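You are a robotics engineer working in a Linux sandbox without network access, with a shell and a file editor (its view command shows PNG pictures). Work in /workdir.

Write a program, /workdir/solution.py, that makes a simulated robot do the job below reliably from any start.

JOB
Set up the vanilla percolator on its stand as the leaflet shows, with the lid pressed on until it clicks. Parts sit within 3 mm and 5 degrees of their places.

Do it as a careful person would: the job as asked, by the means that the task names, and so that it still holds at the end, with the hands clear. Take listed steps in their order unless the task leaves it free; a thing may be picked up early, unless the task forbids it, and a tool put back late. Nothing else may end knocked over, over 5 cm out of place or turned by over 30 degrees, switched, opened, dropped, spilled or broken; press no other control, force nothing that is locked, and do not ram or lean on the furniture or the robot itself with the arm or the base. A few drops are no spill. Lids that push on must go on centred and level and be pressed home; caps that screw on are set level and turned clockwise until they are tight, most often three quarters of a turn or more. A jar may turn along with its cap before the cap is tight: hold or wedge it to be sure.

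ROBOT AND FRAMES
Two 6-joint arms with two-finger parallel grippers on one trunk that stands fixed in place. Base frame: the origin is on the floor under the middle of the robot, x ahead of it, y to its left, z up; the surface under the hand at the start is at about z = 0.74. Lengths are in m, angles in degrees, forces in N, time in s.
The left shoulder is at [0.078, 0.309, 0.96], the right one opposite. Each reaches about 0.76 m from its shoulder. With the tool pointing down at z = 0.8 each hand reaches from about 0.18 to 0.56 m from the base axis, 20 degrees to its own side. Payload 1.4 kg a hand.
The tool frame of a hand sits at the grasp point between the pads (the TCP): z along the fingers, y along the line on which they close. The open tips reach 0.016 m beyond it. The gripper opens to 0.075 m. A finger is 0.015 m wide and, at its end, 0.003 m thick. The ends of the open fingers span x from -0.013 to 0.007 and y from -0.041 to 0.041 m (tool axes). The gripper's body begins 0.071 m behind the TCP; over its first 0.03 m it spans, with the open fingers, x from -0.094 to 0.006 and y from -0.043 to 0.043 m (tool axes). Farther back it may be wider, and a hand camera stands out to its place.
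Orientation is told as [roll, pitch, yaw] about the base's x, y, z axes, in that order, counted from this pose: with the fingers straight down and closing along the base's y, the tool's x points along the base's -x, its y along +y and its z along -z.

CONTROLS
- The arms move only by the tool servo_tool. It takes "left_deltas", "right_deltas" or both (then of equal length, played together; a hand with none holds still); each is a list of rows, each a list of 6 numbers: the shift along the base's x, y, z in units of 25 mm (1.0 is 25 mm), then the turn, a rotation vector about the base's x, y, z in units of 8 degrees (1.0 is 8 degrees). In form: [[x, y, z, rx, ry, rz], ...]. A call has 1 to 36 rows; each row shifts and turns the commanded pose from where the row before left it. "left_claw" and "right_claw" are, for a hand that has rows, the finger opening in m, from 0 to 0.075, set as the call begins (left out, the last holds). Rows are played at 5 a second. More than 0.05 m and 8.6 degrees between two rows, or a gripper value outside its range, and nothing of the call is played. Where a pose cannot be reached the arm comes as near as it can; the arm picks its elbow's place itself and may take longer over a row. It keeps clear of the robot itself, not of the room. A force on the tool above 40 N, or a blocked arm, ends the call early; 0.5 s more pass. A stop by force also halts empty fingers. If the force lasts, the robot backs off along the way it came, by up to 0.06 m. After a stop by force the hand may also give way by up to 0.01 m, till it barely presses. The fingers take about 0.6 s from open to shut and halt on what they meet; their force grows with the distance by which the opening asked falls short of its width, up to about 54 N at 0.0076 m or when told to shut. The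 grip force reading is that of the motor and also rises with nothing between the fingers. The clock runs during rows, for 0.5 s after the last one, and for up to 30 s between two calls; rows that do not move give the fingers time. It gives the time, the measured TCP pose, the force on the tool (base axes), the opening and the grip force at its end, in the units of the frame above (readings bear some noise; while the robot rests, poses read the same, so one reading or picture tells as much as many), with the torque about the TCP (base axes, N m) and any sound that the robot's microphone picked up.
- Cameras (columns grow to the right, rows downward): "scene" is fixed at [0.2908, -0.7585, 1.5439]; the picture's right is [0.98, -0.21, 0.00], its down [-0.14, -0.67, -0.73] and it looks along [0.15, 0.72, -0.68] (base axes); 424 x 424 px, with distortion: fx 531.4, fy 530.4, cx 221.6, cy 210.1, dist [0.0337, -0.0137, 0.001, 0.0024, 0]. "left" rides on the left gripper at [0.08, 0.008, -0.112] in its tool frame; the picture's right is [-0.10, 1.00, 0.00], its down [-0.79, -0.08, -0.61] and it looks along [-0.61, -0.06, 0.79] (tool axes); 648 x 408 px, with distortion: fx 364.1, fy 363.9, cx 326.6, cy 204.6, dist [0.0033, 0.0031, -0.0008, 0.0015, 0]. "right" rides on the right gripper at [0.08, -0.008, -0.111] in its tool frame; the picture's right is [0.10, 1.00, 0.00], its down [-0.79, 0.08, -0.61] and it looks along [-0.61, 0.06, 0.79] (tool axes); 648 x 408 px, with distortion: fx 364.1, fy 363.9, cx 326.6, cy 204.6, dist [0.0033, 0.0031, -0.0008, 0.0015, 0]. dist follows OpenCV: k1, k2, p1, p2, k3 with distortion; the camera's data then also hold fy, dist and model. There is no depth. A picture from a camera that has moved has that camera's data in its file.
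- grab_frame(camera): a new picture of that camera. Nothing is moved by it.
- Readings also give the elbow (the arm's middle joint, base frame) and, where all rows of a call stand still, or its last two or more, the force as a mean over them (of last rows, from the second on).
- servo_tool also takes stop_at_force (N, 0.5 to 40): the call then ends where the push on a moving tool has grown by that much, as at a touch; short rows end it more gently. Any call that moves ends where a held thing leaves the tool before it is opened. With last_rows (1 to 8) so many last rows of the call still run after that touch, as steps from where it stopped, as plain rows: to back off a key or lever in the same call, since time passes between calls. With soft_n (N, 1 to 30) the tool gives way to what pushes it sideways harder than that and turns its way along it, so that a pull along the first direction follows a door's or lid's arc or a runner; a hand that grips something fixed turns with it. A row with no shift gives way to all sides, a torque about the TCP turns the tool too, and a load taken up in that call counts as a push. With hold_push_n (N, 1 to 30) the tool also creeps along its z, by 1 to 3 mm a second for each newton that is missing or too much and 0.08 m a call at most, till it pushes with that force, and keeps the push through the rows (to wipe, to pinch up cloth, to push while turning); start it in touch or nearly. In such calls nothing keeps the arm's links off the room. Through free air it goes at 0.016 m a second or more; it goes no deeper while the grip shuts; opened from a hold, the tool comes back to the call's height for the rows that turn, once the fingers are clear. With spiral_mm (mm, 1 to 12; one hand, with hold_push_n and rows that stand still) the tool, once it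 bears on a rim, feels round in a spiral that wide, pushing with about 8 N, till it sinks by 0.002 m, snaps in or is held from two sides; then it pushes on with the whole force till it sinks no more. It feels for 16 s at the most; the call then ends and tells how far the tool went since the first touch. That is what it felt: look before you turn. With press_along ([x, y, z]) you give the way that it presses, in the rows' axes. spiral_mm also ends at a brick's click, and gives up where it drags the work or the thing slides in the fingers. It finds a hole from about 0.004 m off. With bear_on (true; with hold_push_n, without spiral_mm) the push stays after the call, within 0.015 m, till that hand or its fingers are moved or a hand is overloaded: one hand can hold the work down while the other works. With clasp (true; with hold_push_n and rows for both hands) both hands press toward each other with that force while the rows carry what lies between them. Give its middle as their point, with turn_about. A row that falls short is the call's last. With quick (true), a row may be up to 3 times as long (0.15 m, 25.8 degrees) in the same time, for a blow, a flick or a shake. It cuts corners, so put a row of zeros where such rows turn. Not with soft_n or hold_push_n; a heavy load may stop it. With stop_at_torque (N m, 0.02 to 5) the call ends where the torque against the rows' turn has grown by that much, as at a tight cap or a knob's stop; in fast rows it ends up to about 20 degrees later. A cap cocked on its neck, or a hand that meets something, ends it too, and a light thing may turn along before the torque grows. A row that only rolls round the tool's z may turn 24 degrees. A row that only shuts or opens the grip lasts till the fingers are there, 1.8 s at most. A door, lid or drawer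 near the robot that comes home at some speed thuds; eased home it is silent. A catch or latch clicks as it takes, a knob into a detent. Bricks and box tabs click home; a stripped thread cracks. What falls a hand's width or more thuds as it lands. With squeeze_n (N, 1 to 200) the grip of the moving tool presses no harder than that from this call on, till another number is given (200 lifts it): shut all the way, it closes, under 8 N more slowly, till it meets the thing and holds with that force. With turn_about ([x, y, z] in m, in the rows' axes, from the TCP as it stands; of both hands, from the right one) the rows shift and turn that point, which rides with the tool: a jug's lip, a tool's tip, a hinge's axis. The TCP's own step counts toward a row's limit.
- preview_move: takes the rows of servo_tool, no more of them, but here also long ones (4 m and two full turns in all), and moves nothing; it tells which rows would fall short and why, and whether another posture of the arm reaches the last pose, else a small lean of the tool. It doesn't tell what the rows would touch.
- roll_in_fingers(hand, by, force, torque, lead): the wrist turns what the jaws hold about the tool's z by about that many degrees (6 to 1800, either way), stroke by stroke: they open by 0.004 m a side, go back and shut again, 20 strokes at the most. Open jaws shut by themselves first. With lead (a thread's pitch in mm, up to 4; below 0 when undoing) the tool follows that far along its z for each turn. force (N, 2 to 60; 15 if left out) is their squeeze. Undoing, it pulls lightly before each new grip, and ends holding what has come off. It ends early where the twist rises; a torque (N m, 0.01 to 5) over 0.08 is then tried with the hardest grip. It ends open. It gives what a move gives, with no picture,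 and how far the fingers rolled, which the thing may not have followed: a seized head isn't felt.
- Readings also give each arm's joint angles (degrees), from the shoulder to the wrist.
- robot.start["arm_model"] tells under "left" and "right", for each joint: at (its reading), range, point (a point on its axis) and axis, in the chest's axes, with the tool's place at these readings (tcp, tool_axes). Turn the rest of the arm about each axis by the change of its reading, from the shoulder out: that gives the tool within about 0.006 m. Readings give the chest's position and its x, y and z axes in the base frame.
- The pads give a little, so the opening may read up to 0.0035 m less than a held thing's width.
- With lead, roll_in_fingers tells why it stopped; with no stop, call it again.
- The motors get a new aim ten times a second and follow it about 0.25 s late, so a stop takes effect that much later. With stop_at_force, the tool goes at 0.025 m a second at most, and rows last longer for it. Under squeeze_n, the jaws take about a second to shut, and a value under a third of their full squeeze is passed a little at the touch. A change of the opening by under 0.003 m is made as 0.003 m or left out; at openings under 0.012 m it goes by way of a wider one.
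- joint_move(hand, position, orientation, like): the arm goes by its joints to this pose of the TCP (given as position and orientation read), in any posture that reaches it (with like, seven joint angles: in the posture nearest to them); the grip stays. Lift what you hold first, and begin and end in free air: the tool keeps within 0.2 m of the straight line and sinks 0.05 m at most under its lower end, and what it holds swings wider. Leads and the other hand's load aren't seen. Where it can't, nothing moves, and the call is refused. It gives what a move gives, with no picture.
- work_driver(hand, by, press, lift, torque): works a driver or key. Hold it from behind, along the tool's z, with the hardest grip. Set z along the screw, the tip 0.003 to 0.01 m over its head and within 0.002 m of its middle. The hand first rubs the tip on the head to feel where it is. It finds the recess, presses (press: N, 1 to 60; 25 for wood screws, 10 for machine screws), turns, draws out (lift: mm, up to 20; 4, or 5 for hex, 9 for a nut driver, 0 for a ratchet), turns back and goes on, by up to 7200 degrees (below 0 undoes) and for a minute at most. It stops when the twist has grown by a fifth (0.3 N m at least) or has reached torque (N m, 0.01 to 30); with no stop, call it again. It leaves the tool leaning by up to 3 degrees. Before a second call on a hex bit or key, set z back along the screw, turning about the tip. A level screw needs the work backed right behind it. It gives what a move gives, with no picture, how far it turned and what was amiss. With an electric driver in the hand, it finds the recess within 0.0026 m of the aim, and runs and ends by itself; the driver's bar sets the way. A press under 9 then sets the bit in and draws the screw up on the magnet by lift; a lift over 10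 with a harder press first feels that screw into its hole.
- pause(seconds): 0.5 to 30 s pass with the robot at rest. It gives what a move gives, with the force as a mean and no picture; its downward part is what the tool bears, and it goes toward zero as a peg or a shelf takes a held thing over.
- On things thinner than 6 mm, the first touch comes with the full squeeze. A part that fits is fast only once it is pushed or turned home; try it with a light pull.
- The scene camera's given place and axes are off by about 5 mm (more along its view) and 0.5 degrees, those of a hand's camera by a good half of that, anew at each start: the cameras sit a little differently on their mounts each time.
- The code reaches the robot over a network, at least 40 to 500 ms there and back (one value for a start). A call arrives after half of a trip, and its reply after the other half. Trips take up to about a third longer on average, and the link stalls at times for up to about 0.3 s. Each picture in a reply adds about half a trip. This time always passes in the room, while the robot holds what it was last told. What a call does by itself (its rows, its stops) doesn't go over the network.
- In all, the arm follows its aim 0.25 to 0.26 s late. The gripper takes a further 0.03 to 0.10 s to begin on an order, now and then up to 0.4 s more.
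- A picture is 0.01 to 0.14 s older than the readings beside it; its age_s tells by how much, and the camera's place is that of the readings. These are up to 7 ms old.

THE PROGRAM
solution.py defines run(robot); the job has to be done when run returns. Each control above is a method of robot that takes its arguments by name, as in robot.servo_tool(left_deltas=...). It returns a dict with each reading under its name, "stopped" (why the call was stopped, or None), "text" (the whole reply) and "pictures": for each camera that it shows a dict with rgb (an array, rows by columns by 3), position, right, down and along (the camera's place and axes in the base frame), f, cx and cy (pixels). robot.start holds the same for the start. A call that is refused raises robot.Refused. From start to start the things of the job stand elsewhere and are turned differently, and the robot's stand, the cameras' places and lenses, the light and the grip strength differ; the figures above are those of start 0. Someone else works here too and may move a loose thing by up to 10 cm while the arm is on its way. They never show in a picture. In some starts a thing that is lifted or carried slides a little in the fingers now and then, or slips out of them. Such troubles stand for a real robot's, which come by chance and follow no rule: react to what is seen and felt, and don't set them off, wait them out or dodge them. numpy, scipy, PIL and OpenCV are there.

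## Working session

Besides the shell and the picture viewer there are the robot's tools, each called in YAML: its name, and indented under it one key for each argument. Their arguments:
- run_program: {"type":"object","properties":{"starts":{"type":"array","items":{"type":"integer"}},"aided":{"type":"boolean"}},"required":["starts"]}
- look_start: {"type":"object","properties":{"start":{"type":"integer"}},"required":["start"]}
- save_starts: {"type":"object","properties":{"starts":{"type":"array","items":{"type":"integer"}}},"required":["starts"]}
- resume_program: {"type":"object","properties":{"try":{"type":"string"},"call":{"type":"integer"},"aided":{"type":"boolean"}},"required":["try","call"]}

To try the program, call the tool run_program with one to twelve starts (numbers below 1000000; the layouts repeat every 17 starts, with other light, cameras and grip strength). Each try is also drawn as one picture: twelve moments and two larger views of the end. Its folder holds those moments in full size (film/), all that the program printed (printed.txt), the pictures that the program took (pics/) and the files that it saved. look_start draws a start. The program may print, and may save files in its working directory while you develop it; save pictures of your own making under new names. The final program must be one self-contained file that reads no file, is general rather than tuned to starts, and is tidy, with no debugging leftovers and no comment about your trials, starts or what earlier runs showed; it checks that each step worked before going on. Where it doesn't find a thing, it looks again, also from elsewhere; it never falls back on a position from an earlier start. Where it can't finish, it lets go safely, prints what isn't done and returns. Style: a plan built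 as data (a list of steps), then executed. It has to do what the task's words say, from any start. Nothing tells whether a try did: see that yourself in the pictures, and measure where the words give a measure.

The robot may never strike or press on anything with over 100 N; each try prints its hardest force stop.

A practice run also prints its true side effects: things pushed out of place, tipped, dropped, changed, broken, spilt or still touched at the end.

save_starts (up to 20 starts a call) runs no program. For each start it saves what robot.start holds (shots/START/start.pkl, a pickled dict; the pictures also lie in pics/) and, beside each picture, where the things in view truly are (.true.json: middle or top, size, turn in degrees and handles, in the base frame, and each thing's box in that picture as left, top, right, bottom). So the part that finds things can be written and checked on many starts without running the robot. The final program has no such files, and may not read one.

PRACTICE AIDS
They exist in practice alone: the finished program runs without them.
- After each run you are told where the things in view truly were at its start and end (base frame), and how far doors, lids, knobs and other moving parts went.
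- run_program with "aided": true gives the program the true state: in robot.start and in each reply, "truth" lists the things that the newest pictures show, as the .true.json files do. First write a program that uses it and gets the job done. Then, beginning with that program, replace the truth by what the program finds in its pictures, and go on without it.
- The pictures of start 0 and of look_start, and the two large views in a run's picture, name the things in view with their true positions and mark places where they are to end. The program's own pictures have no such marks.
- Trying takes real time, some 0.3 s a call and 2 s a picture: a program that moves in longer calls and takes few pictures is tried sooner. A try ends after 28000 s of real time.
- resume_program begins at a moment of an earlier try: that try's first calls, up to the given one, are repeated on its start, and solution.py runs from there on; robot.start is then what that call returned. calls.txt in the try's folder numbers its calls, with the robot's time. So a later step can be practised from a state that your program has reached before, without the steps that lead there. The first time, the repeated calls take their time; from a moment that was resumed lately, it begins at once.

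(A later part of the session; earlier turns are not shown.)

View /workdir/pics/m.png

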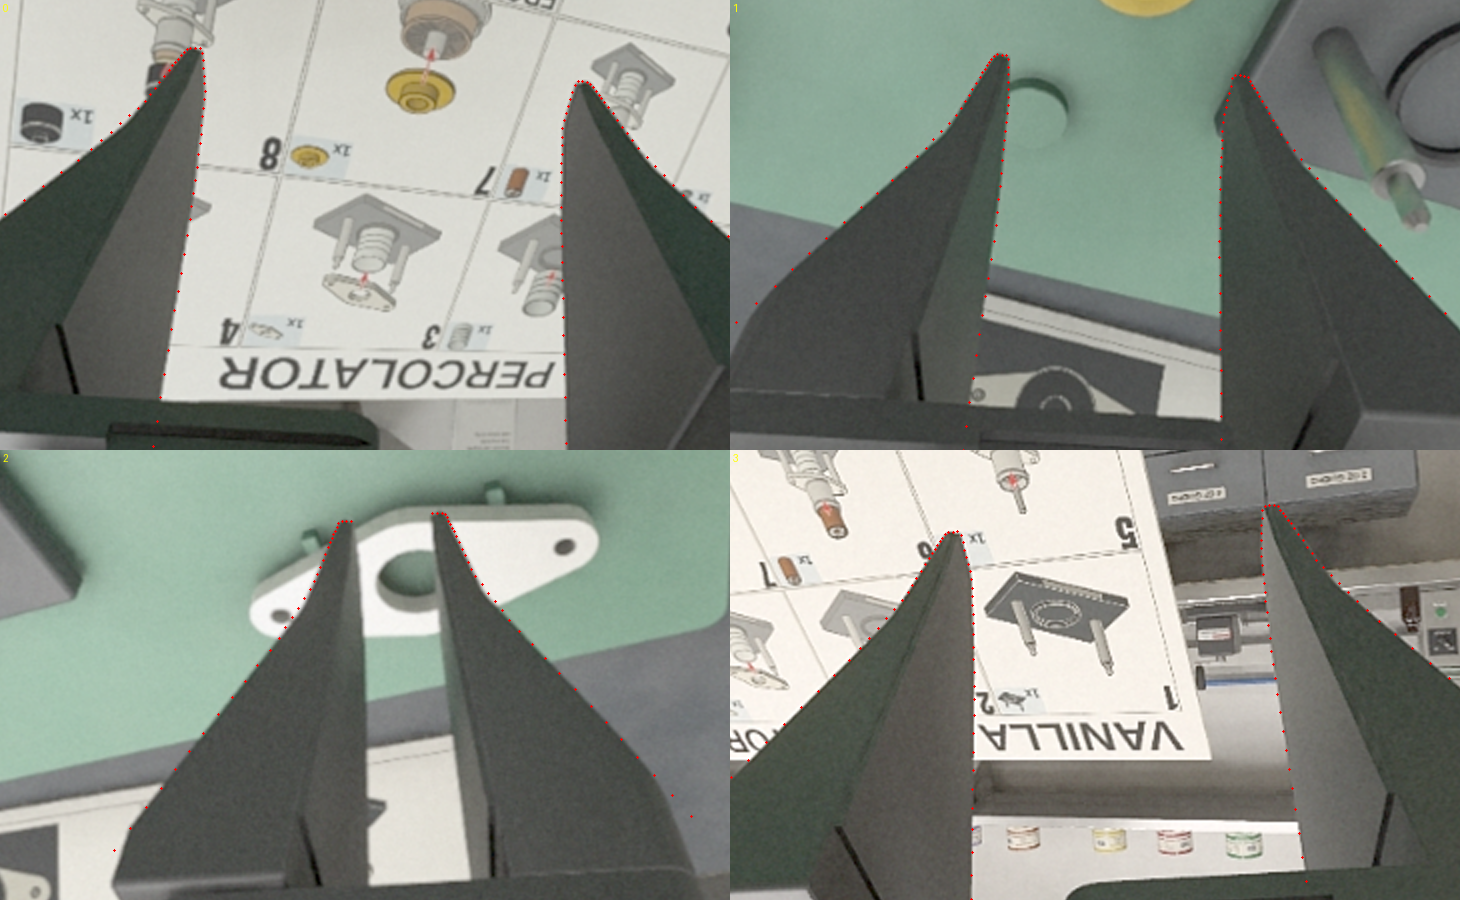

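```bash
cd /workdir && ls -la . dev src runs && cat src/a_geom.py
```

```text
.:
total 44
drwxr-xr-x  8 agent agent 4096 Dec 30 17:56 .
drwxr-xr-x 22 root  root  4096 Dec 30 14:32 ..
drwxr-xr-x  3 agent agent 4096 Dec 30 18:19 dev
drwxr-xr-x  2 agent agent 4096 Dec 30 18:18 pics
drwxr-xr-x 11 agent agent 4096 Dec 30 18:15 runs
drwxr-xr-x 19 agent agent 4096 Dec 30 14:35 shots
-rw-r--r--  1 agent agent 1314 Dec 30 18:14 solution.py
drwxr-xr-x  2 agent agent 4096 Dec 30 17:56 src
drwxr-xr-x  3 agent agent 4096 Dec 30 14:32 start0
-rw-r--r--  1 agent agent  743 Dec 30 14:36 tab.py

dev:
total 80
drwxr-xr-x 3 agent agent  4096 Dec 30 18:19 .
drwxr-xr-x 8 agent agent  4096 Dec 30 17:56 ..
drwxr-xr-x 2 agent agent  4096 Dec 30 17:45 __pycache__
-rw-r--r-- 1 agent agent  1588 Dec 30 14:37 base.py
-rw-r--r-- 1 agent agent  3201 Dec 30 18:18 calib.py
-rw-r--r-- 1 agent agent 10258 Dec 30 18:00 edge0.py
-rw-r--r-- 1 agent agent  2717 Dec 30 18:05 errm.py
-rw-r--r-- 1 agent agent  2689 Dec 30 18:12 errm2.py
-rw-r--r-- 1 agent agent  1947 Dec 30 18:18 fing.py
-rw-r--r-- 1 agent agent  3517 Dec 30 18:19 fing2.py
-rw-r--r-- 1 agent agent  1508 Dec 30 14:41 kin.py
-rw-r--r-- 1 agent agent   894 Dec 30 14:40 mont.py
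-rw-r--r-- 1 agent agent  2766 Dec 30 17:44 scan.py
-rw-r--r-- 1 agent agent  4127 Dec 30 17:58 sfm.py
-rw-r--r-- 1 agent agent  4919 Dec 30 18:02 shapes.py
-rw-r--r-- 1 agent agent   463 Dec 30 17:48 zoom.py

runs:
total 44
drwxr-xr-x 11 agent agent 4096 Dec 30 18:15 .
drwxr-xr-x  8 agent agent 4096 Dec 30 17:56 ..
drwxr-xr-x  3 agent agent 4096 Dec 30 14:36 002_start1
drwxr-xr-x  4 agent agent 4096 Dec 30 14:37 003_start0
drwxr-xr-x  4 agent agent 4096 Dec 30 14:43 004_start0
drwxr-xr-x  4 agent agent 4096 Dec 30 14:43 004_start17
drwxr-xr-x  4 agent agent 4096 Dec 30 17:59 005_start15
drwxr-xr-x  4 agent agent 4096 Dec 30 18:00 005_start2
drwxr-xr-x  4 agent agent 4096 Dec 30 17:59 005_start4
drwxr-xr-x  4 agent agent 4096 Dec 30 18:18 006_start13
drwxr-xr-x  4 agent agent 4096 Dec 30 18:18 006_start20

src:
total 12
drwxr-xr-x 2 agent agent 4096 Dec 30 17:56 .
drwxr-xr-x 8 agent agent 4096 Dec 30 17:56 ..
-rw-r--r-- 1 agent agent 1850 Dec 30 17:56 a_geom.py
import math
from dataclasses import dataclass, field

import cv2
import numpy as np
from scipy.spatial.transform import Rotation

MM = 0.001
UP = np.array([0.0, 0.0, 1.0])


# ---------------------------------------------------------------- rigid motions

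def unit(v):
    v = np.asarray(v, float)
    return v / np.maximum(np.linalg.norm(v, axis=-1, keepdims=True), 1e-12)


def skew(v):
    return np.array([[0, -v[2], v[1]], [v[2], 0, -v[0]], [-v[1], v[0], 0.0]])


def turn(vector):
    """Rotation matrix of a rotation vector in radians."""
    return cv2.Rodrigues(np.asarray(vector, float))[0]


def turn_vector(matrix):
    return Rotation.from_matrix(matrix).as_rotvec()


def yawed(degrees):
    return turn(UP * math.radians(degrees))


def frame(position=(0, 0, 0), rotation=None):
    pose = np.eye(4)
    pose[:3, 3] = position
    if rotation is not None:
        pose[:3, :3] = rotation
    return pose


def inverse(pose):
    back = pose[:3, :3].T
    return frame(-back @ pose[:3, 3], back)


def apply(pose, points):
    return np.asarray(points, float) @ pose[:3, :3].T + pose[:3, 3]


def shifted(pose, shift):
    return frame(pose[:3, 3] + shift, pose[:3, :3])


def nudged(pose, twist):
    """The pose after a small shift and turn, both in its own axes."""
    return pose @ frame(twist[:3], turn(twist[3:]))


def twist_between(a, b):
    step = inverse(a) @ b
    return np.r_[step[:3, 3], turn_vector(step[:3, :3])]


def least_turn(a, b):
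    """The smallest rotation that takes direction a to direction b."""
    a, b = unit(a), unit(b)
    axis = np.cross(a, b)
    if np.linalg.norm(axis) < 1e-9:
        axis = np.cross(a, np.eye(3)[np.argmin(np.abs(a))])
    return turn(unit(axis) * math.acos(np.clip(a @ b, -1, 1)))


def angle_between(a, b):
    return math.degrees(math.acos(np.clip(unit(a) @ unit(b), -1, 1)))
```

```bash
cd /workdir && cat dev/kin.py dev/scan.py dev/edge0.py
```

```text
import numpy as np, pickle
from scipy.spatial.transform import Rotation as Rot
def rot(a,deg):
    a=np.asarray(a,float); t=np.radians(deg); K=np.array([[0,-a[2],a[1]],[a[2],0,-a[0]],[-a[1],a[0],0]])
    return np.eye(3)+np.sin(t)*K+(1-np.cos(t))*K@K
class Arm:
    def __init__(s,start,h):
        m=start['arm_model'][h]; s.keep=[0,1,3,4,5,6]
        s.at=np.array(m['at'])[s.keep]; s.rng=np.array(m['range'])[s.keep]
        c=np.array(start['chest position'])
        s.pt=np.array(m['point'])[s.keep]+c; s.ax=np.array(m['axis'])[s.keep]; s.ax/=np.linalg.norm(s.ax,axis=1)[:,None]
        s.tcp=np.array(m['tcp'])+c; s.R=Rot.from_matrix(np.array(m['tool_axes']).T).as_matrix()
    def fk(s,q,full=False):
        R=np.eye(3); t=np.zeros(3); P=[];A=[]
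        for i in range(6):
            p=R@s.pt[i]+t; a=R@s.ax[i]; P.append(p);A.append(a)
            Q=rot(a,q[i]-s.at[i]); R=Q@R; t=Q@(t-p)+p
        if full: return R@s.tcp+t,R@s.R,np.array(P),np.array(A)
        return R@s.tcp+t,R@s.R
    def ik(s,p,R,q0=None,it=40):
        q=np.array(s.at if q0 is None else q0,float)
        for k in range(it):
            pp,RR,P,A=s.fk(q,True)
            e=np.r_[p-pp,0.2*Rot.from_matrix(R@RR.T).as_rotvec()]
            if np.linalg.norm(e)<1e-5: break
            J=np.vstack([np.cross(A,pp-P).T,0.2*A.T])
            dq=np.degrees(np.linalg.solve(J.T@J+1e-5*np.eye(6),J.T@e))
            dq*=min(1,20/np.abs(dq).max())
            q=np.clip(q+dq,s.rng[:,0],s.rng[:,1])
        return q,np.linalg.norm(e)
from base import *
from kin import *
CAM=np.array([0.08,0,-0.112])
class Scan:
    def __init__(s,robot):
        s.r=robot; s.last=robot.start; s.log=[]; s.f=open('log.txt','w')
        s.arm={h:Arm(robot.start,h) for h in('left','right')}
        s.cmd={h:s.pose(h) for h in s.arm}
        for c in('scene','left','right'): s.log.append(dict(tag='start',cam=c,pic=robot.start['pictures'][c],truth=robot.start.get('truth'),last={k:v for k,v in s.last.items() if k!='pictures'}))
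    def say(s,*a): print(*a,file=s.f,flush=True)
    def pose(s,h): return np.array(s.last[h+'_position']),rpy2R(s.last[h+'_orientation'])
    def q(s,h): return np.array(s.last[h+'_joint angles'])[[0,1,3,4,5,6]]
    def ok(s,h,p,R):
        a=s.arm[h]; d=p[:2]-a.pt[0][:2]; az=np.degrees(np.arctan2(d[1],d[0]))*a.ax[0][2]
        q,e=a.ik(p,R,[az,30,70,50,90,0])
        return e<2e-4 and (q>a.rng[:,0]+2).all() and (q<a.rng[:,1]-2).all() and q[2]>22
    def go(s,h,p,R,claw=None,hold=1,**k):
        p=np.array(p,float)
        if not s.ok(h,p,R): s.say('unreachable',h,p,R2rpy(R)); return None
        a=s.arm[h]; p0,Ra=s.cmd[h]
        q0,_=a.ik(p0,Ra,s.q(h)); q1,_=a.ik(p,R,q0)
        rv=Rot.from_matrix(R@Ra.T).as_rotvec(degrees=True)
        n=int(max(1,np.ceil(np.linalg.norm(p-p0)/0.03),np.ceil(np.linalg.norm(rv)/6)))
        P=[(p0+(p-p0)*i/n,Rot.from_rotvec(rv*i/n,degrees=True).as_matrix()@Ra) for i in range(n+1)]
        rows=[[float(v) for v in np.r_[(b[0]-a_[0])/0.025,Rot.from_matrix(b[1]@a_[1].T).as_rotvec(degrees=True)/8]] for a_,b in zip(P,P[1:])]+[[0]*6]*hold
        kw={h+'_deltas':rows}
        if claw is not None: kw[h+'_claw']=claw
        r=s.r.servo_tool(**kw,**k); s.last=r; s.cmd[h]=(p,R)
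        if r['stopped'] or any('out of reach' in x for x in r): s.cmd[h]=s.pose(h); s.say('STOP',r['text'])
        s.say('go',h,p.round(3),R2rpy(R).round(1),'->',r[h+'_position'],r[h+'_orientation'],r[h+'_wrist_force'],r[h+'_grip_width'],r['stopped'])
        return r
    def view(s,h,target,dist,tilt,dyaw=0,tag='',up=0,claw=None):
        "camera axis through target (raised by up)"
        target=np.array(target,float)+[0,0,up]; d=target[:2]-s.arm[h].pt[0][:2]
        R=rpy2R([0,-tilt,np.degrees(np.arctan2(d[1],d[0]))+dyaw])
        p=target-dist*(R@np.array([-0.61,0,0.79]))-R@CAM
        if s.go(h,p,R,claw): s.snap(h,tag)
    def snap(s,c,tag=''):
        r=s.r.grab_frame(camera=c)
        s.log.append(dict(tag=tag,cam=c,pic=r['pictures'][c],truth=r.get('truth'),last={k:v for k,v in s.last.items() if k!='pictures'}))
        s.say('snap',len(s.log)-1,c,tag)
    def truth(s,n):
        for e in s.log[::-1]:
            for t in e['truth'] or []:
                if n in t['name']: return t
    def save(s): pickle.dump(s.log,open('log.pkl','wb'))
"""first edge fitter, with shape parameters, for measuring geometry"""
import sys; sys.path.insert(0,'/workdir/src')
from a_geom import *
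import pickle
class Lathe:
    "profile: closed polygon of (r,h,flag) in mm, counter-clockwise (outer wall going up); flag: c circle edge, s silhouette of the following segment"
    def __init__(s,prof,at=(0,0,0),n=48,solid=True):
        s.p=np.array([q[:2] for q in prof],float)*MM; s.f=[q[2] for q in prof]; s.at=np.array(at,float)*MM; s.n=n; s.solid=solid
    def edges(s,eye):
        e=eye-s.at; P=[];T=[];I=[]; az=math.atan2(e[1],e[0]); d=math.hypot(e[0],e[1])
        for i,((r,h),f) in enumerate(zip(s.p,s.f)):
            if 'c' in f:
                a=az+(np.arange(s.n)+.5)*2*np.pi/s.n; c,sn=np.cos(a),np.sin(a)
                P.append(np.c_[r*c,r*sn,h+0*a]); T.append(np.c_[-sn,c,0*a]); I+= [2*i]*s.n
            if 's' in f:
                r2,h2=s.p[(i+1)%len(s.p)]; k=(r2-r)/(h2-h); c=(r+k*(e[2]-h))/d
                m=10; t=(np.arange(m)+.5)/m
                for sg in(1,-1):
                    a=az+sg*math.acos(np.clip(c,-1,1)); u=np.array([math.cos(a),math.sin(a),0])
                    P.append(np.outer(r+(r2-r)*t,u)+np.outer(h+(h2-h)*t,UP)); T.append(np.tile(unit(u*k+UP)*(abs(c)<.97),(m,1))); I+=[2*i+1]*m
        return np.vstack(P)+s.at,np.vstack(T),np.array(I)
    def hides(s,P,eye):
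        if not s.solid: return np.zeros(len(P),bool)
        p=P-s.at; D=unit(eye-P); hid=np.zeros(len(P),bool)
        for (r,h),(r2,h2) in zip(s.p,np.roll(s.p,-1,0)):
            if r==0 and r2==0: continue
            if abs(h2-h)<1e-7:
                t=(h-p[:,2])/np.where(abs(D[:,2])<1e-9,1e-9,D[:,2]); rr=np.hypot(p[:,0]+t*D[:,0],p[:,1]+t*D[:,1])
                hid|=(t>3e-4)&(rr>min(r,r2))&(rr<max(r,r2))
            else:
                k=(r2-r)/(h2-h); r0=r+k*(p[:,2]-h)
                a=D[:,0]**2+D[:,1]**2-(k*D[:,2])**2; b=p[:,0]*D[:,0]+p[:,1]*D[:,1]-r0*k*D[:,2]; c=p[:,0]**2+p[:,1]**2-r0**2
                disc=b*b-a*c; sq=np.sqrt(np.maximum(disc,0)); a=np.where(abs(a)<1e-9,1e-9,a)
                for t in((-b+sq)/a,(-b-sq)/a):
                    z=p[:,2]+t*D[:,2]; hid|=(disc>1e-8)&(t>6e-4)&(z>min(h,h2))&(z<max(h,h2))
        return hid
class Prism:
    "convex ccw outline (mm) with holes (x,y,r)"
    def __init__(s,out,z0,z1,holes=(),levels=(0,1),per=6,solid=True):
        s.o=np.array(out,float)*MM; s.z=np.array([z0,z1])*MM; s.holes=np.array(holes,float).reshape(-1,3)*MM; s.levels=levels; s.per=per; s.solid=solid
    def edges(s,eye):
        P=[];T=[];I=[]
        for l in s.levels:
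            for j,(a,b) in enumerate(zip(s.o,np.roll(s.o,-1,0))):
                m=s.per[j] if hasattr(s.per,'__len__') else s.per
                if not m: continue
                t=(np.arange(m)+.5)/m
                P.append(np.c_[a+np.outer(t,b-a),np.full(m,s.z[l])]); T.append(np.tile(np.r_[unit(b-a),0],(m,1))); I+=[l]*m
            for j,(x,y,r) in enumerate(s.holes):
                n=32 if j==0 else 12; a=np.arange(n)*2*np.pi/n
                P.append(np.c_[x+r*np.cos(a),y+r*np.sin(a),np.full(n,s.z[l])]); T.append(np.c_[-np.sin(a),np.cos(a),0*a]); I+=[2+l+2*j]*n
        return np.vstack(P),np.vstack(T),np.array(I)
    def hides(s,P,eye):
        hid=np.zeros(len(P),bool)
        if not s.solid: return hid
        D=eye-P; E=unit(np.roll(s.o,-1,0)-s.o); N=np.c_[E[:,1],-E[:,0]]; c=(N*s.o).sum(1)
        for z in np.linspace(*s.z,5):
            t=(z-P[:,2])/D[:,2]; q=P[:,:2]+t[:,None]*D[:,:2]
            ins=(q@N.T-c).max(1)<-1e-4
            for x,y,r in s.holes: ins&=np.hypot(q[:,0]-x,q[:,1]-y)>r+1e-4
            hid|=ins&(t>1e-3)&(t<1)
        return hid
def rrect(x,y,w,l,r,per):
    o=[];n=[]
    for k,(sx,sy) in enumerate([(1,1),(-1,1),(-1,-1),(1,-1)]):
        for j in range(4):
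            a=(k+j/3)*np.pi/2; o.append((x+sx*(w/2-r)+r*np.cos(a),y+sy*(l/2-r)+r*np.sin(a))); n.append(per[k%2] if j==3 else per[2])
    return o,n
def all_edges(prims,eye,vis=True):
    E=[p.edges(eye) for p in prims]; P=np.vstack([e[0] for e in E]); T=np.vstack([e[1] for e in E]); I=np.concatenate([e[2]+100*k for k,e in enumerate(E)])
    ok=np.abs(T).sum(1)>0
    if vis:
        for p in prims: ok&=~p.hides(P,eye)
    return P,T,I,ok
OPEN={'right':[(0,408),(0,335),(60,320),(130,240),(215,140),(240,150),(235,250),(228,325),(325,325),(325,378),(405,378),(402,160),(430,155),(500,240),(600,330),(590,408)],
      'left':[(60,408),(65,325),(150,255),(222,160),(250,160),(255,378),(332,378),(332,325),(425,325),(412,145),(440,143),(520,240),(590,320),(648,335),(648,408)]}
class View:
    def __init__(s,e):
        p=e['pic']; s.e=e; s.hand=e['cam']; s.K=np.array([[p['f'],0,p['cx']],[0,p['fy'],p['cy']],[0,0,1]])
        h,w=p['rgb'].shape[:2]; m=cv2.initUndistortRectifyMap(s.K,np.array(p['dist']),None,s.K,(w,h),cv2.CV_32FC1)
        s.rgb=cv2.remap(p['rgb'],*m,cv2.INTER_CUBIC,borderMode=cv2.BORDER_REPLICATE)
        s.im=cv2.GaussianBlur(s.rgb.astype(np.float32),(0,0),0.7)
        s.read=frame(p['position'],Rotation.from_matrix(np.c_[p['right'],p['down'],p['along']]).as_matrix()); s.pose=s.read.copy()
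        s.free=np.ones((h,w),np.uint8); s.free[:3]=s.free[-3:]=0; s.free[:,:3]=s.free[:,-3:]=0
        if s.hand in OPEN: cv2.fillPoly(s.free,[np.array(OPEN[s.hand])],0)
    def proj(s,C): return C[:,:2]/np.maximum(C[:,2:],1e-3)*[s.K[0,0],s.K[1,1]]+s.K[:2,2]
    def isfree(s,uv):
        h,w=s.free.shape; return s.free[np.clip(uv[:,1],0,h-1).round().astype(int),np.clip(uv[:,0],0,w-1).round().astype(int)]>0
    def outline(s,prims,pose=np.eye(4),others=()):
        M=inverse(s.pose)@pose; P,T,I,ok=all_edges(prims,inverse(M)[:3,3]); C=apply(M,P); uv=s.proj(C)
        for pr,po in others:
            for p in pr: ok&=~p.hides(apply(inverse(po)@pose,P),apply(inverse(po),s.pose[:3,3]))
        t=unit(s.proj(apply(M,P+T*1e-4))-uv); ok&=(C[:,2]>.02)&s.isfree(uv)
        return P,uv,np.c_[t[:,1],-t[:,0]],I,ok
    def search(s,uv,n,sig):
        L=int(2.5*sig+2); o=np.arange(-L-1,L+1.1,.5); t=np.c_[-n[:,1],n[:,0]]; pr=0
        for k in(-1.5,0,1.5):
            g=(uv[:,None]+k*t[:,None]+o[None,:,None]*n[:,None]).astype(np.float32); pr=pr+cv2.remap(s.im,g[...,0],g[...,1],cv2.INTER_CUBIC,borderMode=cv2.BORDER_REPLICATE)/3
        g=np.linalg.norm(pr[:,2:]-pr[:,:-2],axis=2)/(pr.mean((1,2))[:,None]+40); o=o[1:-1]
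        a,b,c=g[:,:-2],g[:,1:-1],g[:,2:]; o=o[1:-1]; pk=(b>a)&(b>=c)
        sc=pk*b/(b+.08)*np.exp(-.5*(o/sig)**2); j=sc.argmax(1); i=np.arange(len(uv))
        off=o[j]+.25*(a[i,j]-c[i,j])/np.minimum(a[i,j]-2*b[i,j]+c[i,j],-1e-9)
        b=b[i,j]; return off,pk[i,j]*b*b/(b*b+.04**2)
    def maps(s,blur):
        li=np.log(s.im+40); gx=cv2.Sobel(li,cv2.CV_32F,1,0,scale=1/8); gy=cv2.Sobel(li,cv2.CV_32F,0,1,scale=1/8)
        xx=(gx*gx).sum(2); yy=(gy*gy).sum(2); xy=(gx*gy).sum(2); m=np.sqrt(xx+yy); th=.5*np.arctan2(2*xy,xx-yy); w=m*m/(m*m+.05**2)*s.free
        return np.array([cv2.GaussianBlur((w*(np.cos(th-k*np.pi/12)**8-.27)).astype(np.float32),(0,0),blur) for k in range(12)])
    def draw(s,items,scale=2,box=None,gamma=.7):
        im=(255*(s.rgb/255.)**gamma).astype(np.uint8); im=cv2.resize(im,None,fx=scale,fy=scale,interpolation=cv2.INTER_CUBIC)
        for pr,po in items:
            _,uv,n,I,ok=s.outline(pr,po)
            for u in uv[ok]: cv2.circle(im,tuple(((u+.5)*scale-.5).round().astype(int)),1,(255,0,0),-1)
        if box is not None:
            x,y,r=box; im=cv2.getRectSubPix(im,(2*r*scale,2*r*scale),(x*scale,y*scale))
        return im[::-1,::-1] if s.hand!='scene' else im
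def jac(v,M,P,n):
    "d(residual)/d(twist in camera axes of the model)"
    C=apply(M,P); f=v.K[0,0]; g=np.c_[n*f/C[:,2:],-(n*C[:,:2]).sum(1)*f/C[:,2]**2]
    return g,C
def fit_cam(v,prims,pose,sigs,prior=(.02,.1)):
    for sig in sigs:
        P,uv,n,I,ok=v.outline(prims,pose); P,uv,n=P[ok],uv[ok],n[ok]
        if len(P)<10: return 0,0,None
        off,w=v.search(uv,n,sig); g,C=jac(v,inverse(v.pose)@pose,P,n); J=-np.c_[g,np.cross(C,g)]
        x=np.zeros(6); W0=np.diag(1/np.repeat(prior,3)**2)*4; d0=twist_between(v.read,v.pose)
        for it in range(6):
            r=off-J@x; ww=w/(1+(r/(.5*sig))**2)**2; H=J.T@(J*ww[:,None]); x=np.linalg.solve(H+W0,J.T@(ww*off)-W0@d0)
        v.pose=nudged(v.pose,x)
    return (w*(abs(off)<1)).mean(),len(P),H
def coarse_cam(v,prims,pose,R=50):
    M=v.maps(2.0); best=(-1,); base=v.read; h,w=v.free.shape
    for a in np.radians(np.arange(-6,6.1,2)):
      for b in np.radians(np.arange(-6,6.1,2)):
        for c in np.radians(np.arange(-6,6.1,1.5)):
            v.pose=nudged(base,np.r_[0,0,0,a,b,c])
            if not hasattr(v,'_e'): v._e=all_edges(prims,apply(inverse(pose),v.pose[:3,3]))
            P,T,I,ok=v._e; Mx=inverse(v.pose)@pose; C=apply(Mx,P[ok]); uv=v.proj(C); t=v.proj(apply(Mx,P[ok]+T[ok]*1e-4))-uv
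            k=np.round(np.arctan2(-t[:,0],t[:,1])/np.pi*12).astype(int)%12; g=(C[:,2]>.02)&(uv>8).all(1)&(uv<[w-9,h-9]).all(1)
            o=np.arange(-6,7,2); u=uv[g].round().astype(int)
            sc=M[k[g][:,None,None],u[:,1,None,None]+o[None,:,None],u[:,0,None,None]+o[None,None,:]].sum(0)
            j=np.unravel_index(sc.argmax(),sc.shape)
            if sc.max()>best[0]: best=(sc.max(),nudged(v.pose,np.r_[0,0,0,o[j[0]]/364,-o[j[1]]/364,0]))
    del v._e; v.pose=best[1]
def rig(g):
    "stand and board; origin under the stand's middle on the board's top"
    o,n=rrect(20,0,280,640,g['br'],(30,60,1)); o2,n2=rrect(0,0,g['bw'],g['bl'],3,(12,18,0)); o3,n3=rrect(0,0,g['bw2'],g['bl2'],3,(12,18,0))
    post=[(0,g['bh'],''),(g['pr'],g['bh'],'cs'),(g['pr'],g['ph'],'c'),(g['nr'],g['ph'],'s'),(g['nr'],g['nh'],'c'),(g['tr'],g['th'],'c'),(0,g['th'],'')]
    return [Prism(o,-8,0,per=n,levels=(1,)),Prism(o2,0,g['bh2'],per=n2,levels=(1,)),Prism(o3,g['bz'],g['bh']-2,per=n3,levels=(0,)),
      Lathe([(g['ri'],g['bh'],'c'),(g['ro'],g['bh'],'c'),(g['ro'],g['rh'],'c'),(g['ri'],g['rh'],'c')],n=40),
      Lathe(post,(0,g['py'],0),12),Lathe(post,(0,-g['py'],0),12)]
G0=dict(br=12,bw=100,bl=150,bw2=100,bl2=150,bz=0,bh2=12,bh=12,pr=7,ph=85,nr=4,nh=99,tr=2,th=103,ri=24,ro=28,rh=16,py=55)
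def stand_pose(L):
    for e in L:
        for t in e['truth'] or []:
            if 'bridge' in t['name']: return frame(np.array([t['centre'][0]-.08,t['centre'][1]-.2,.748]))
```

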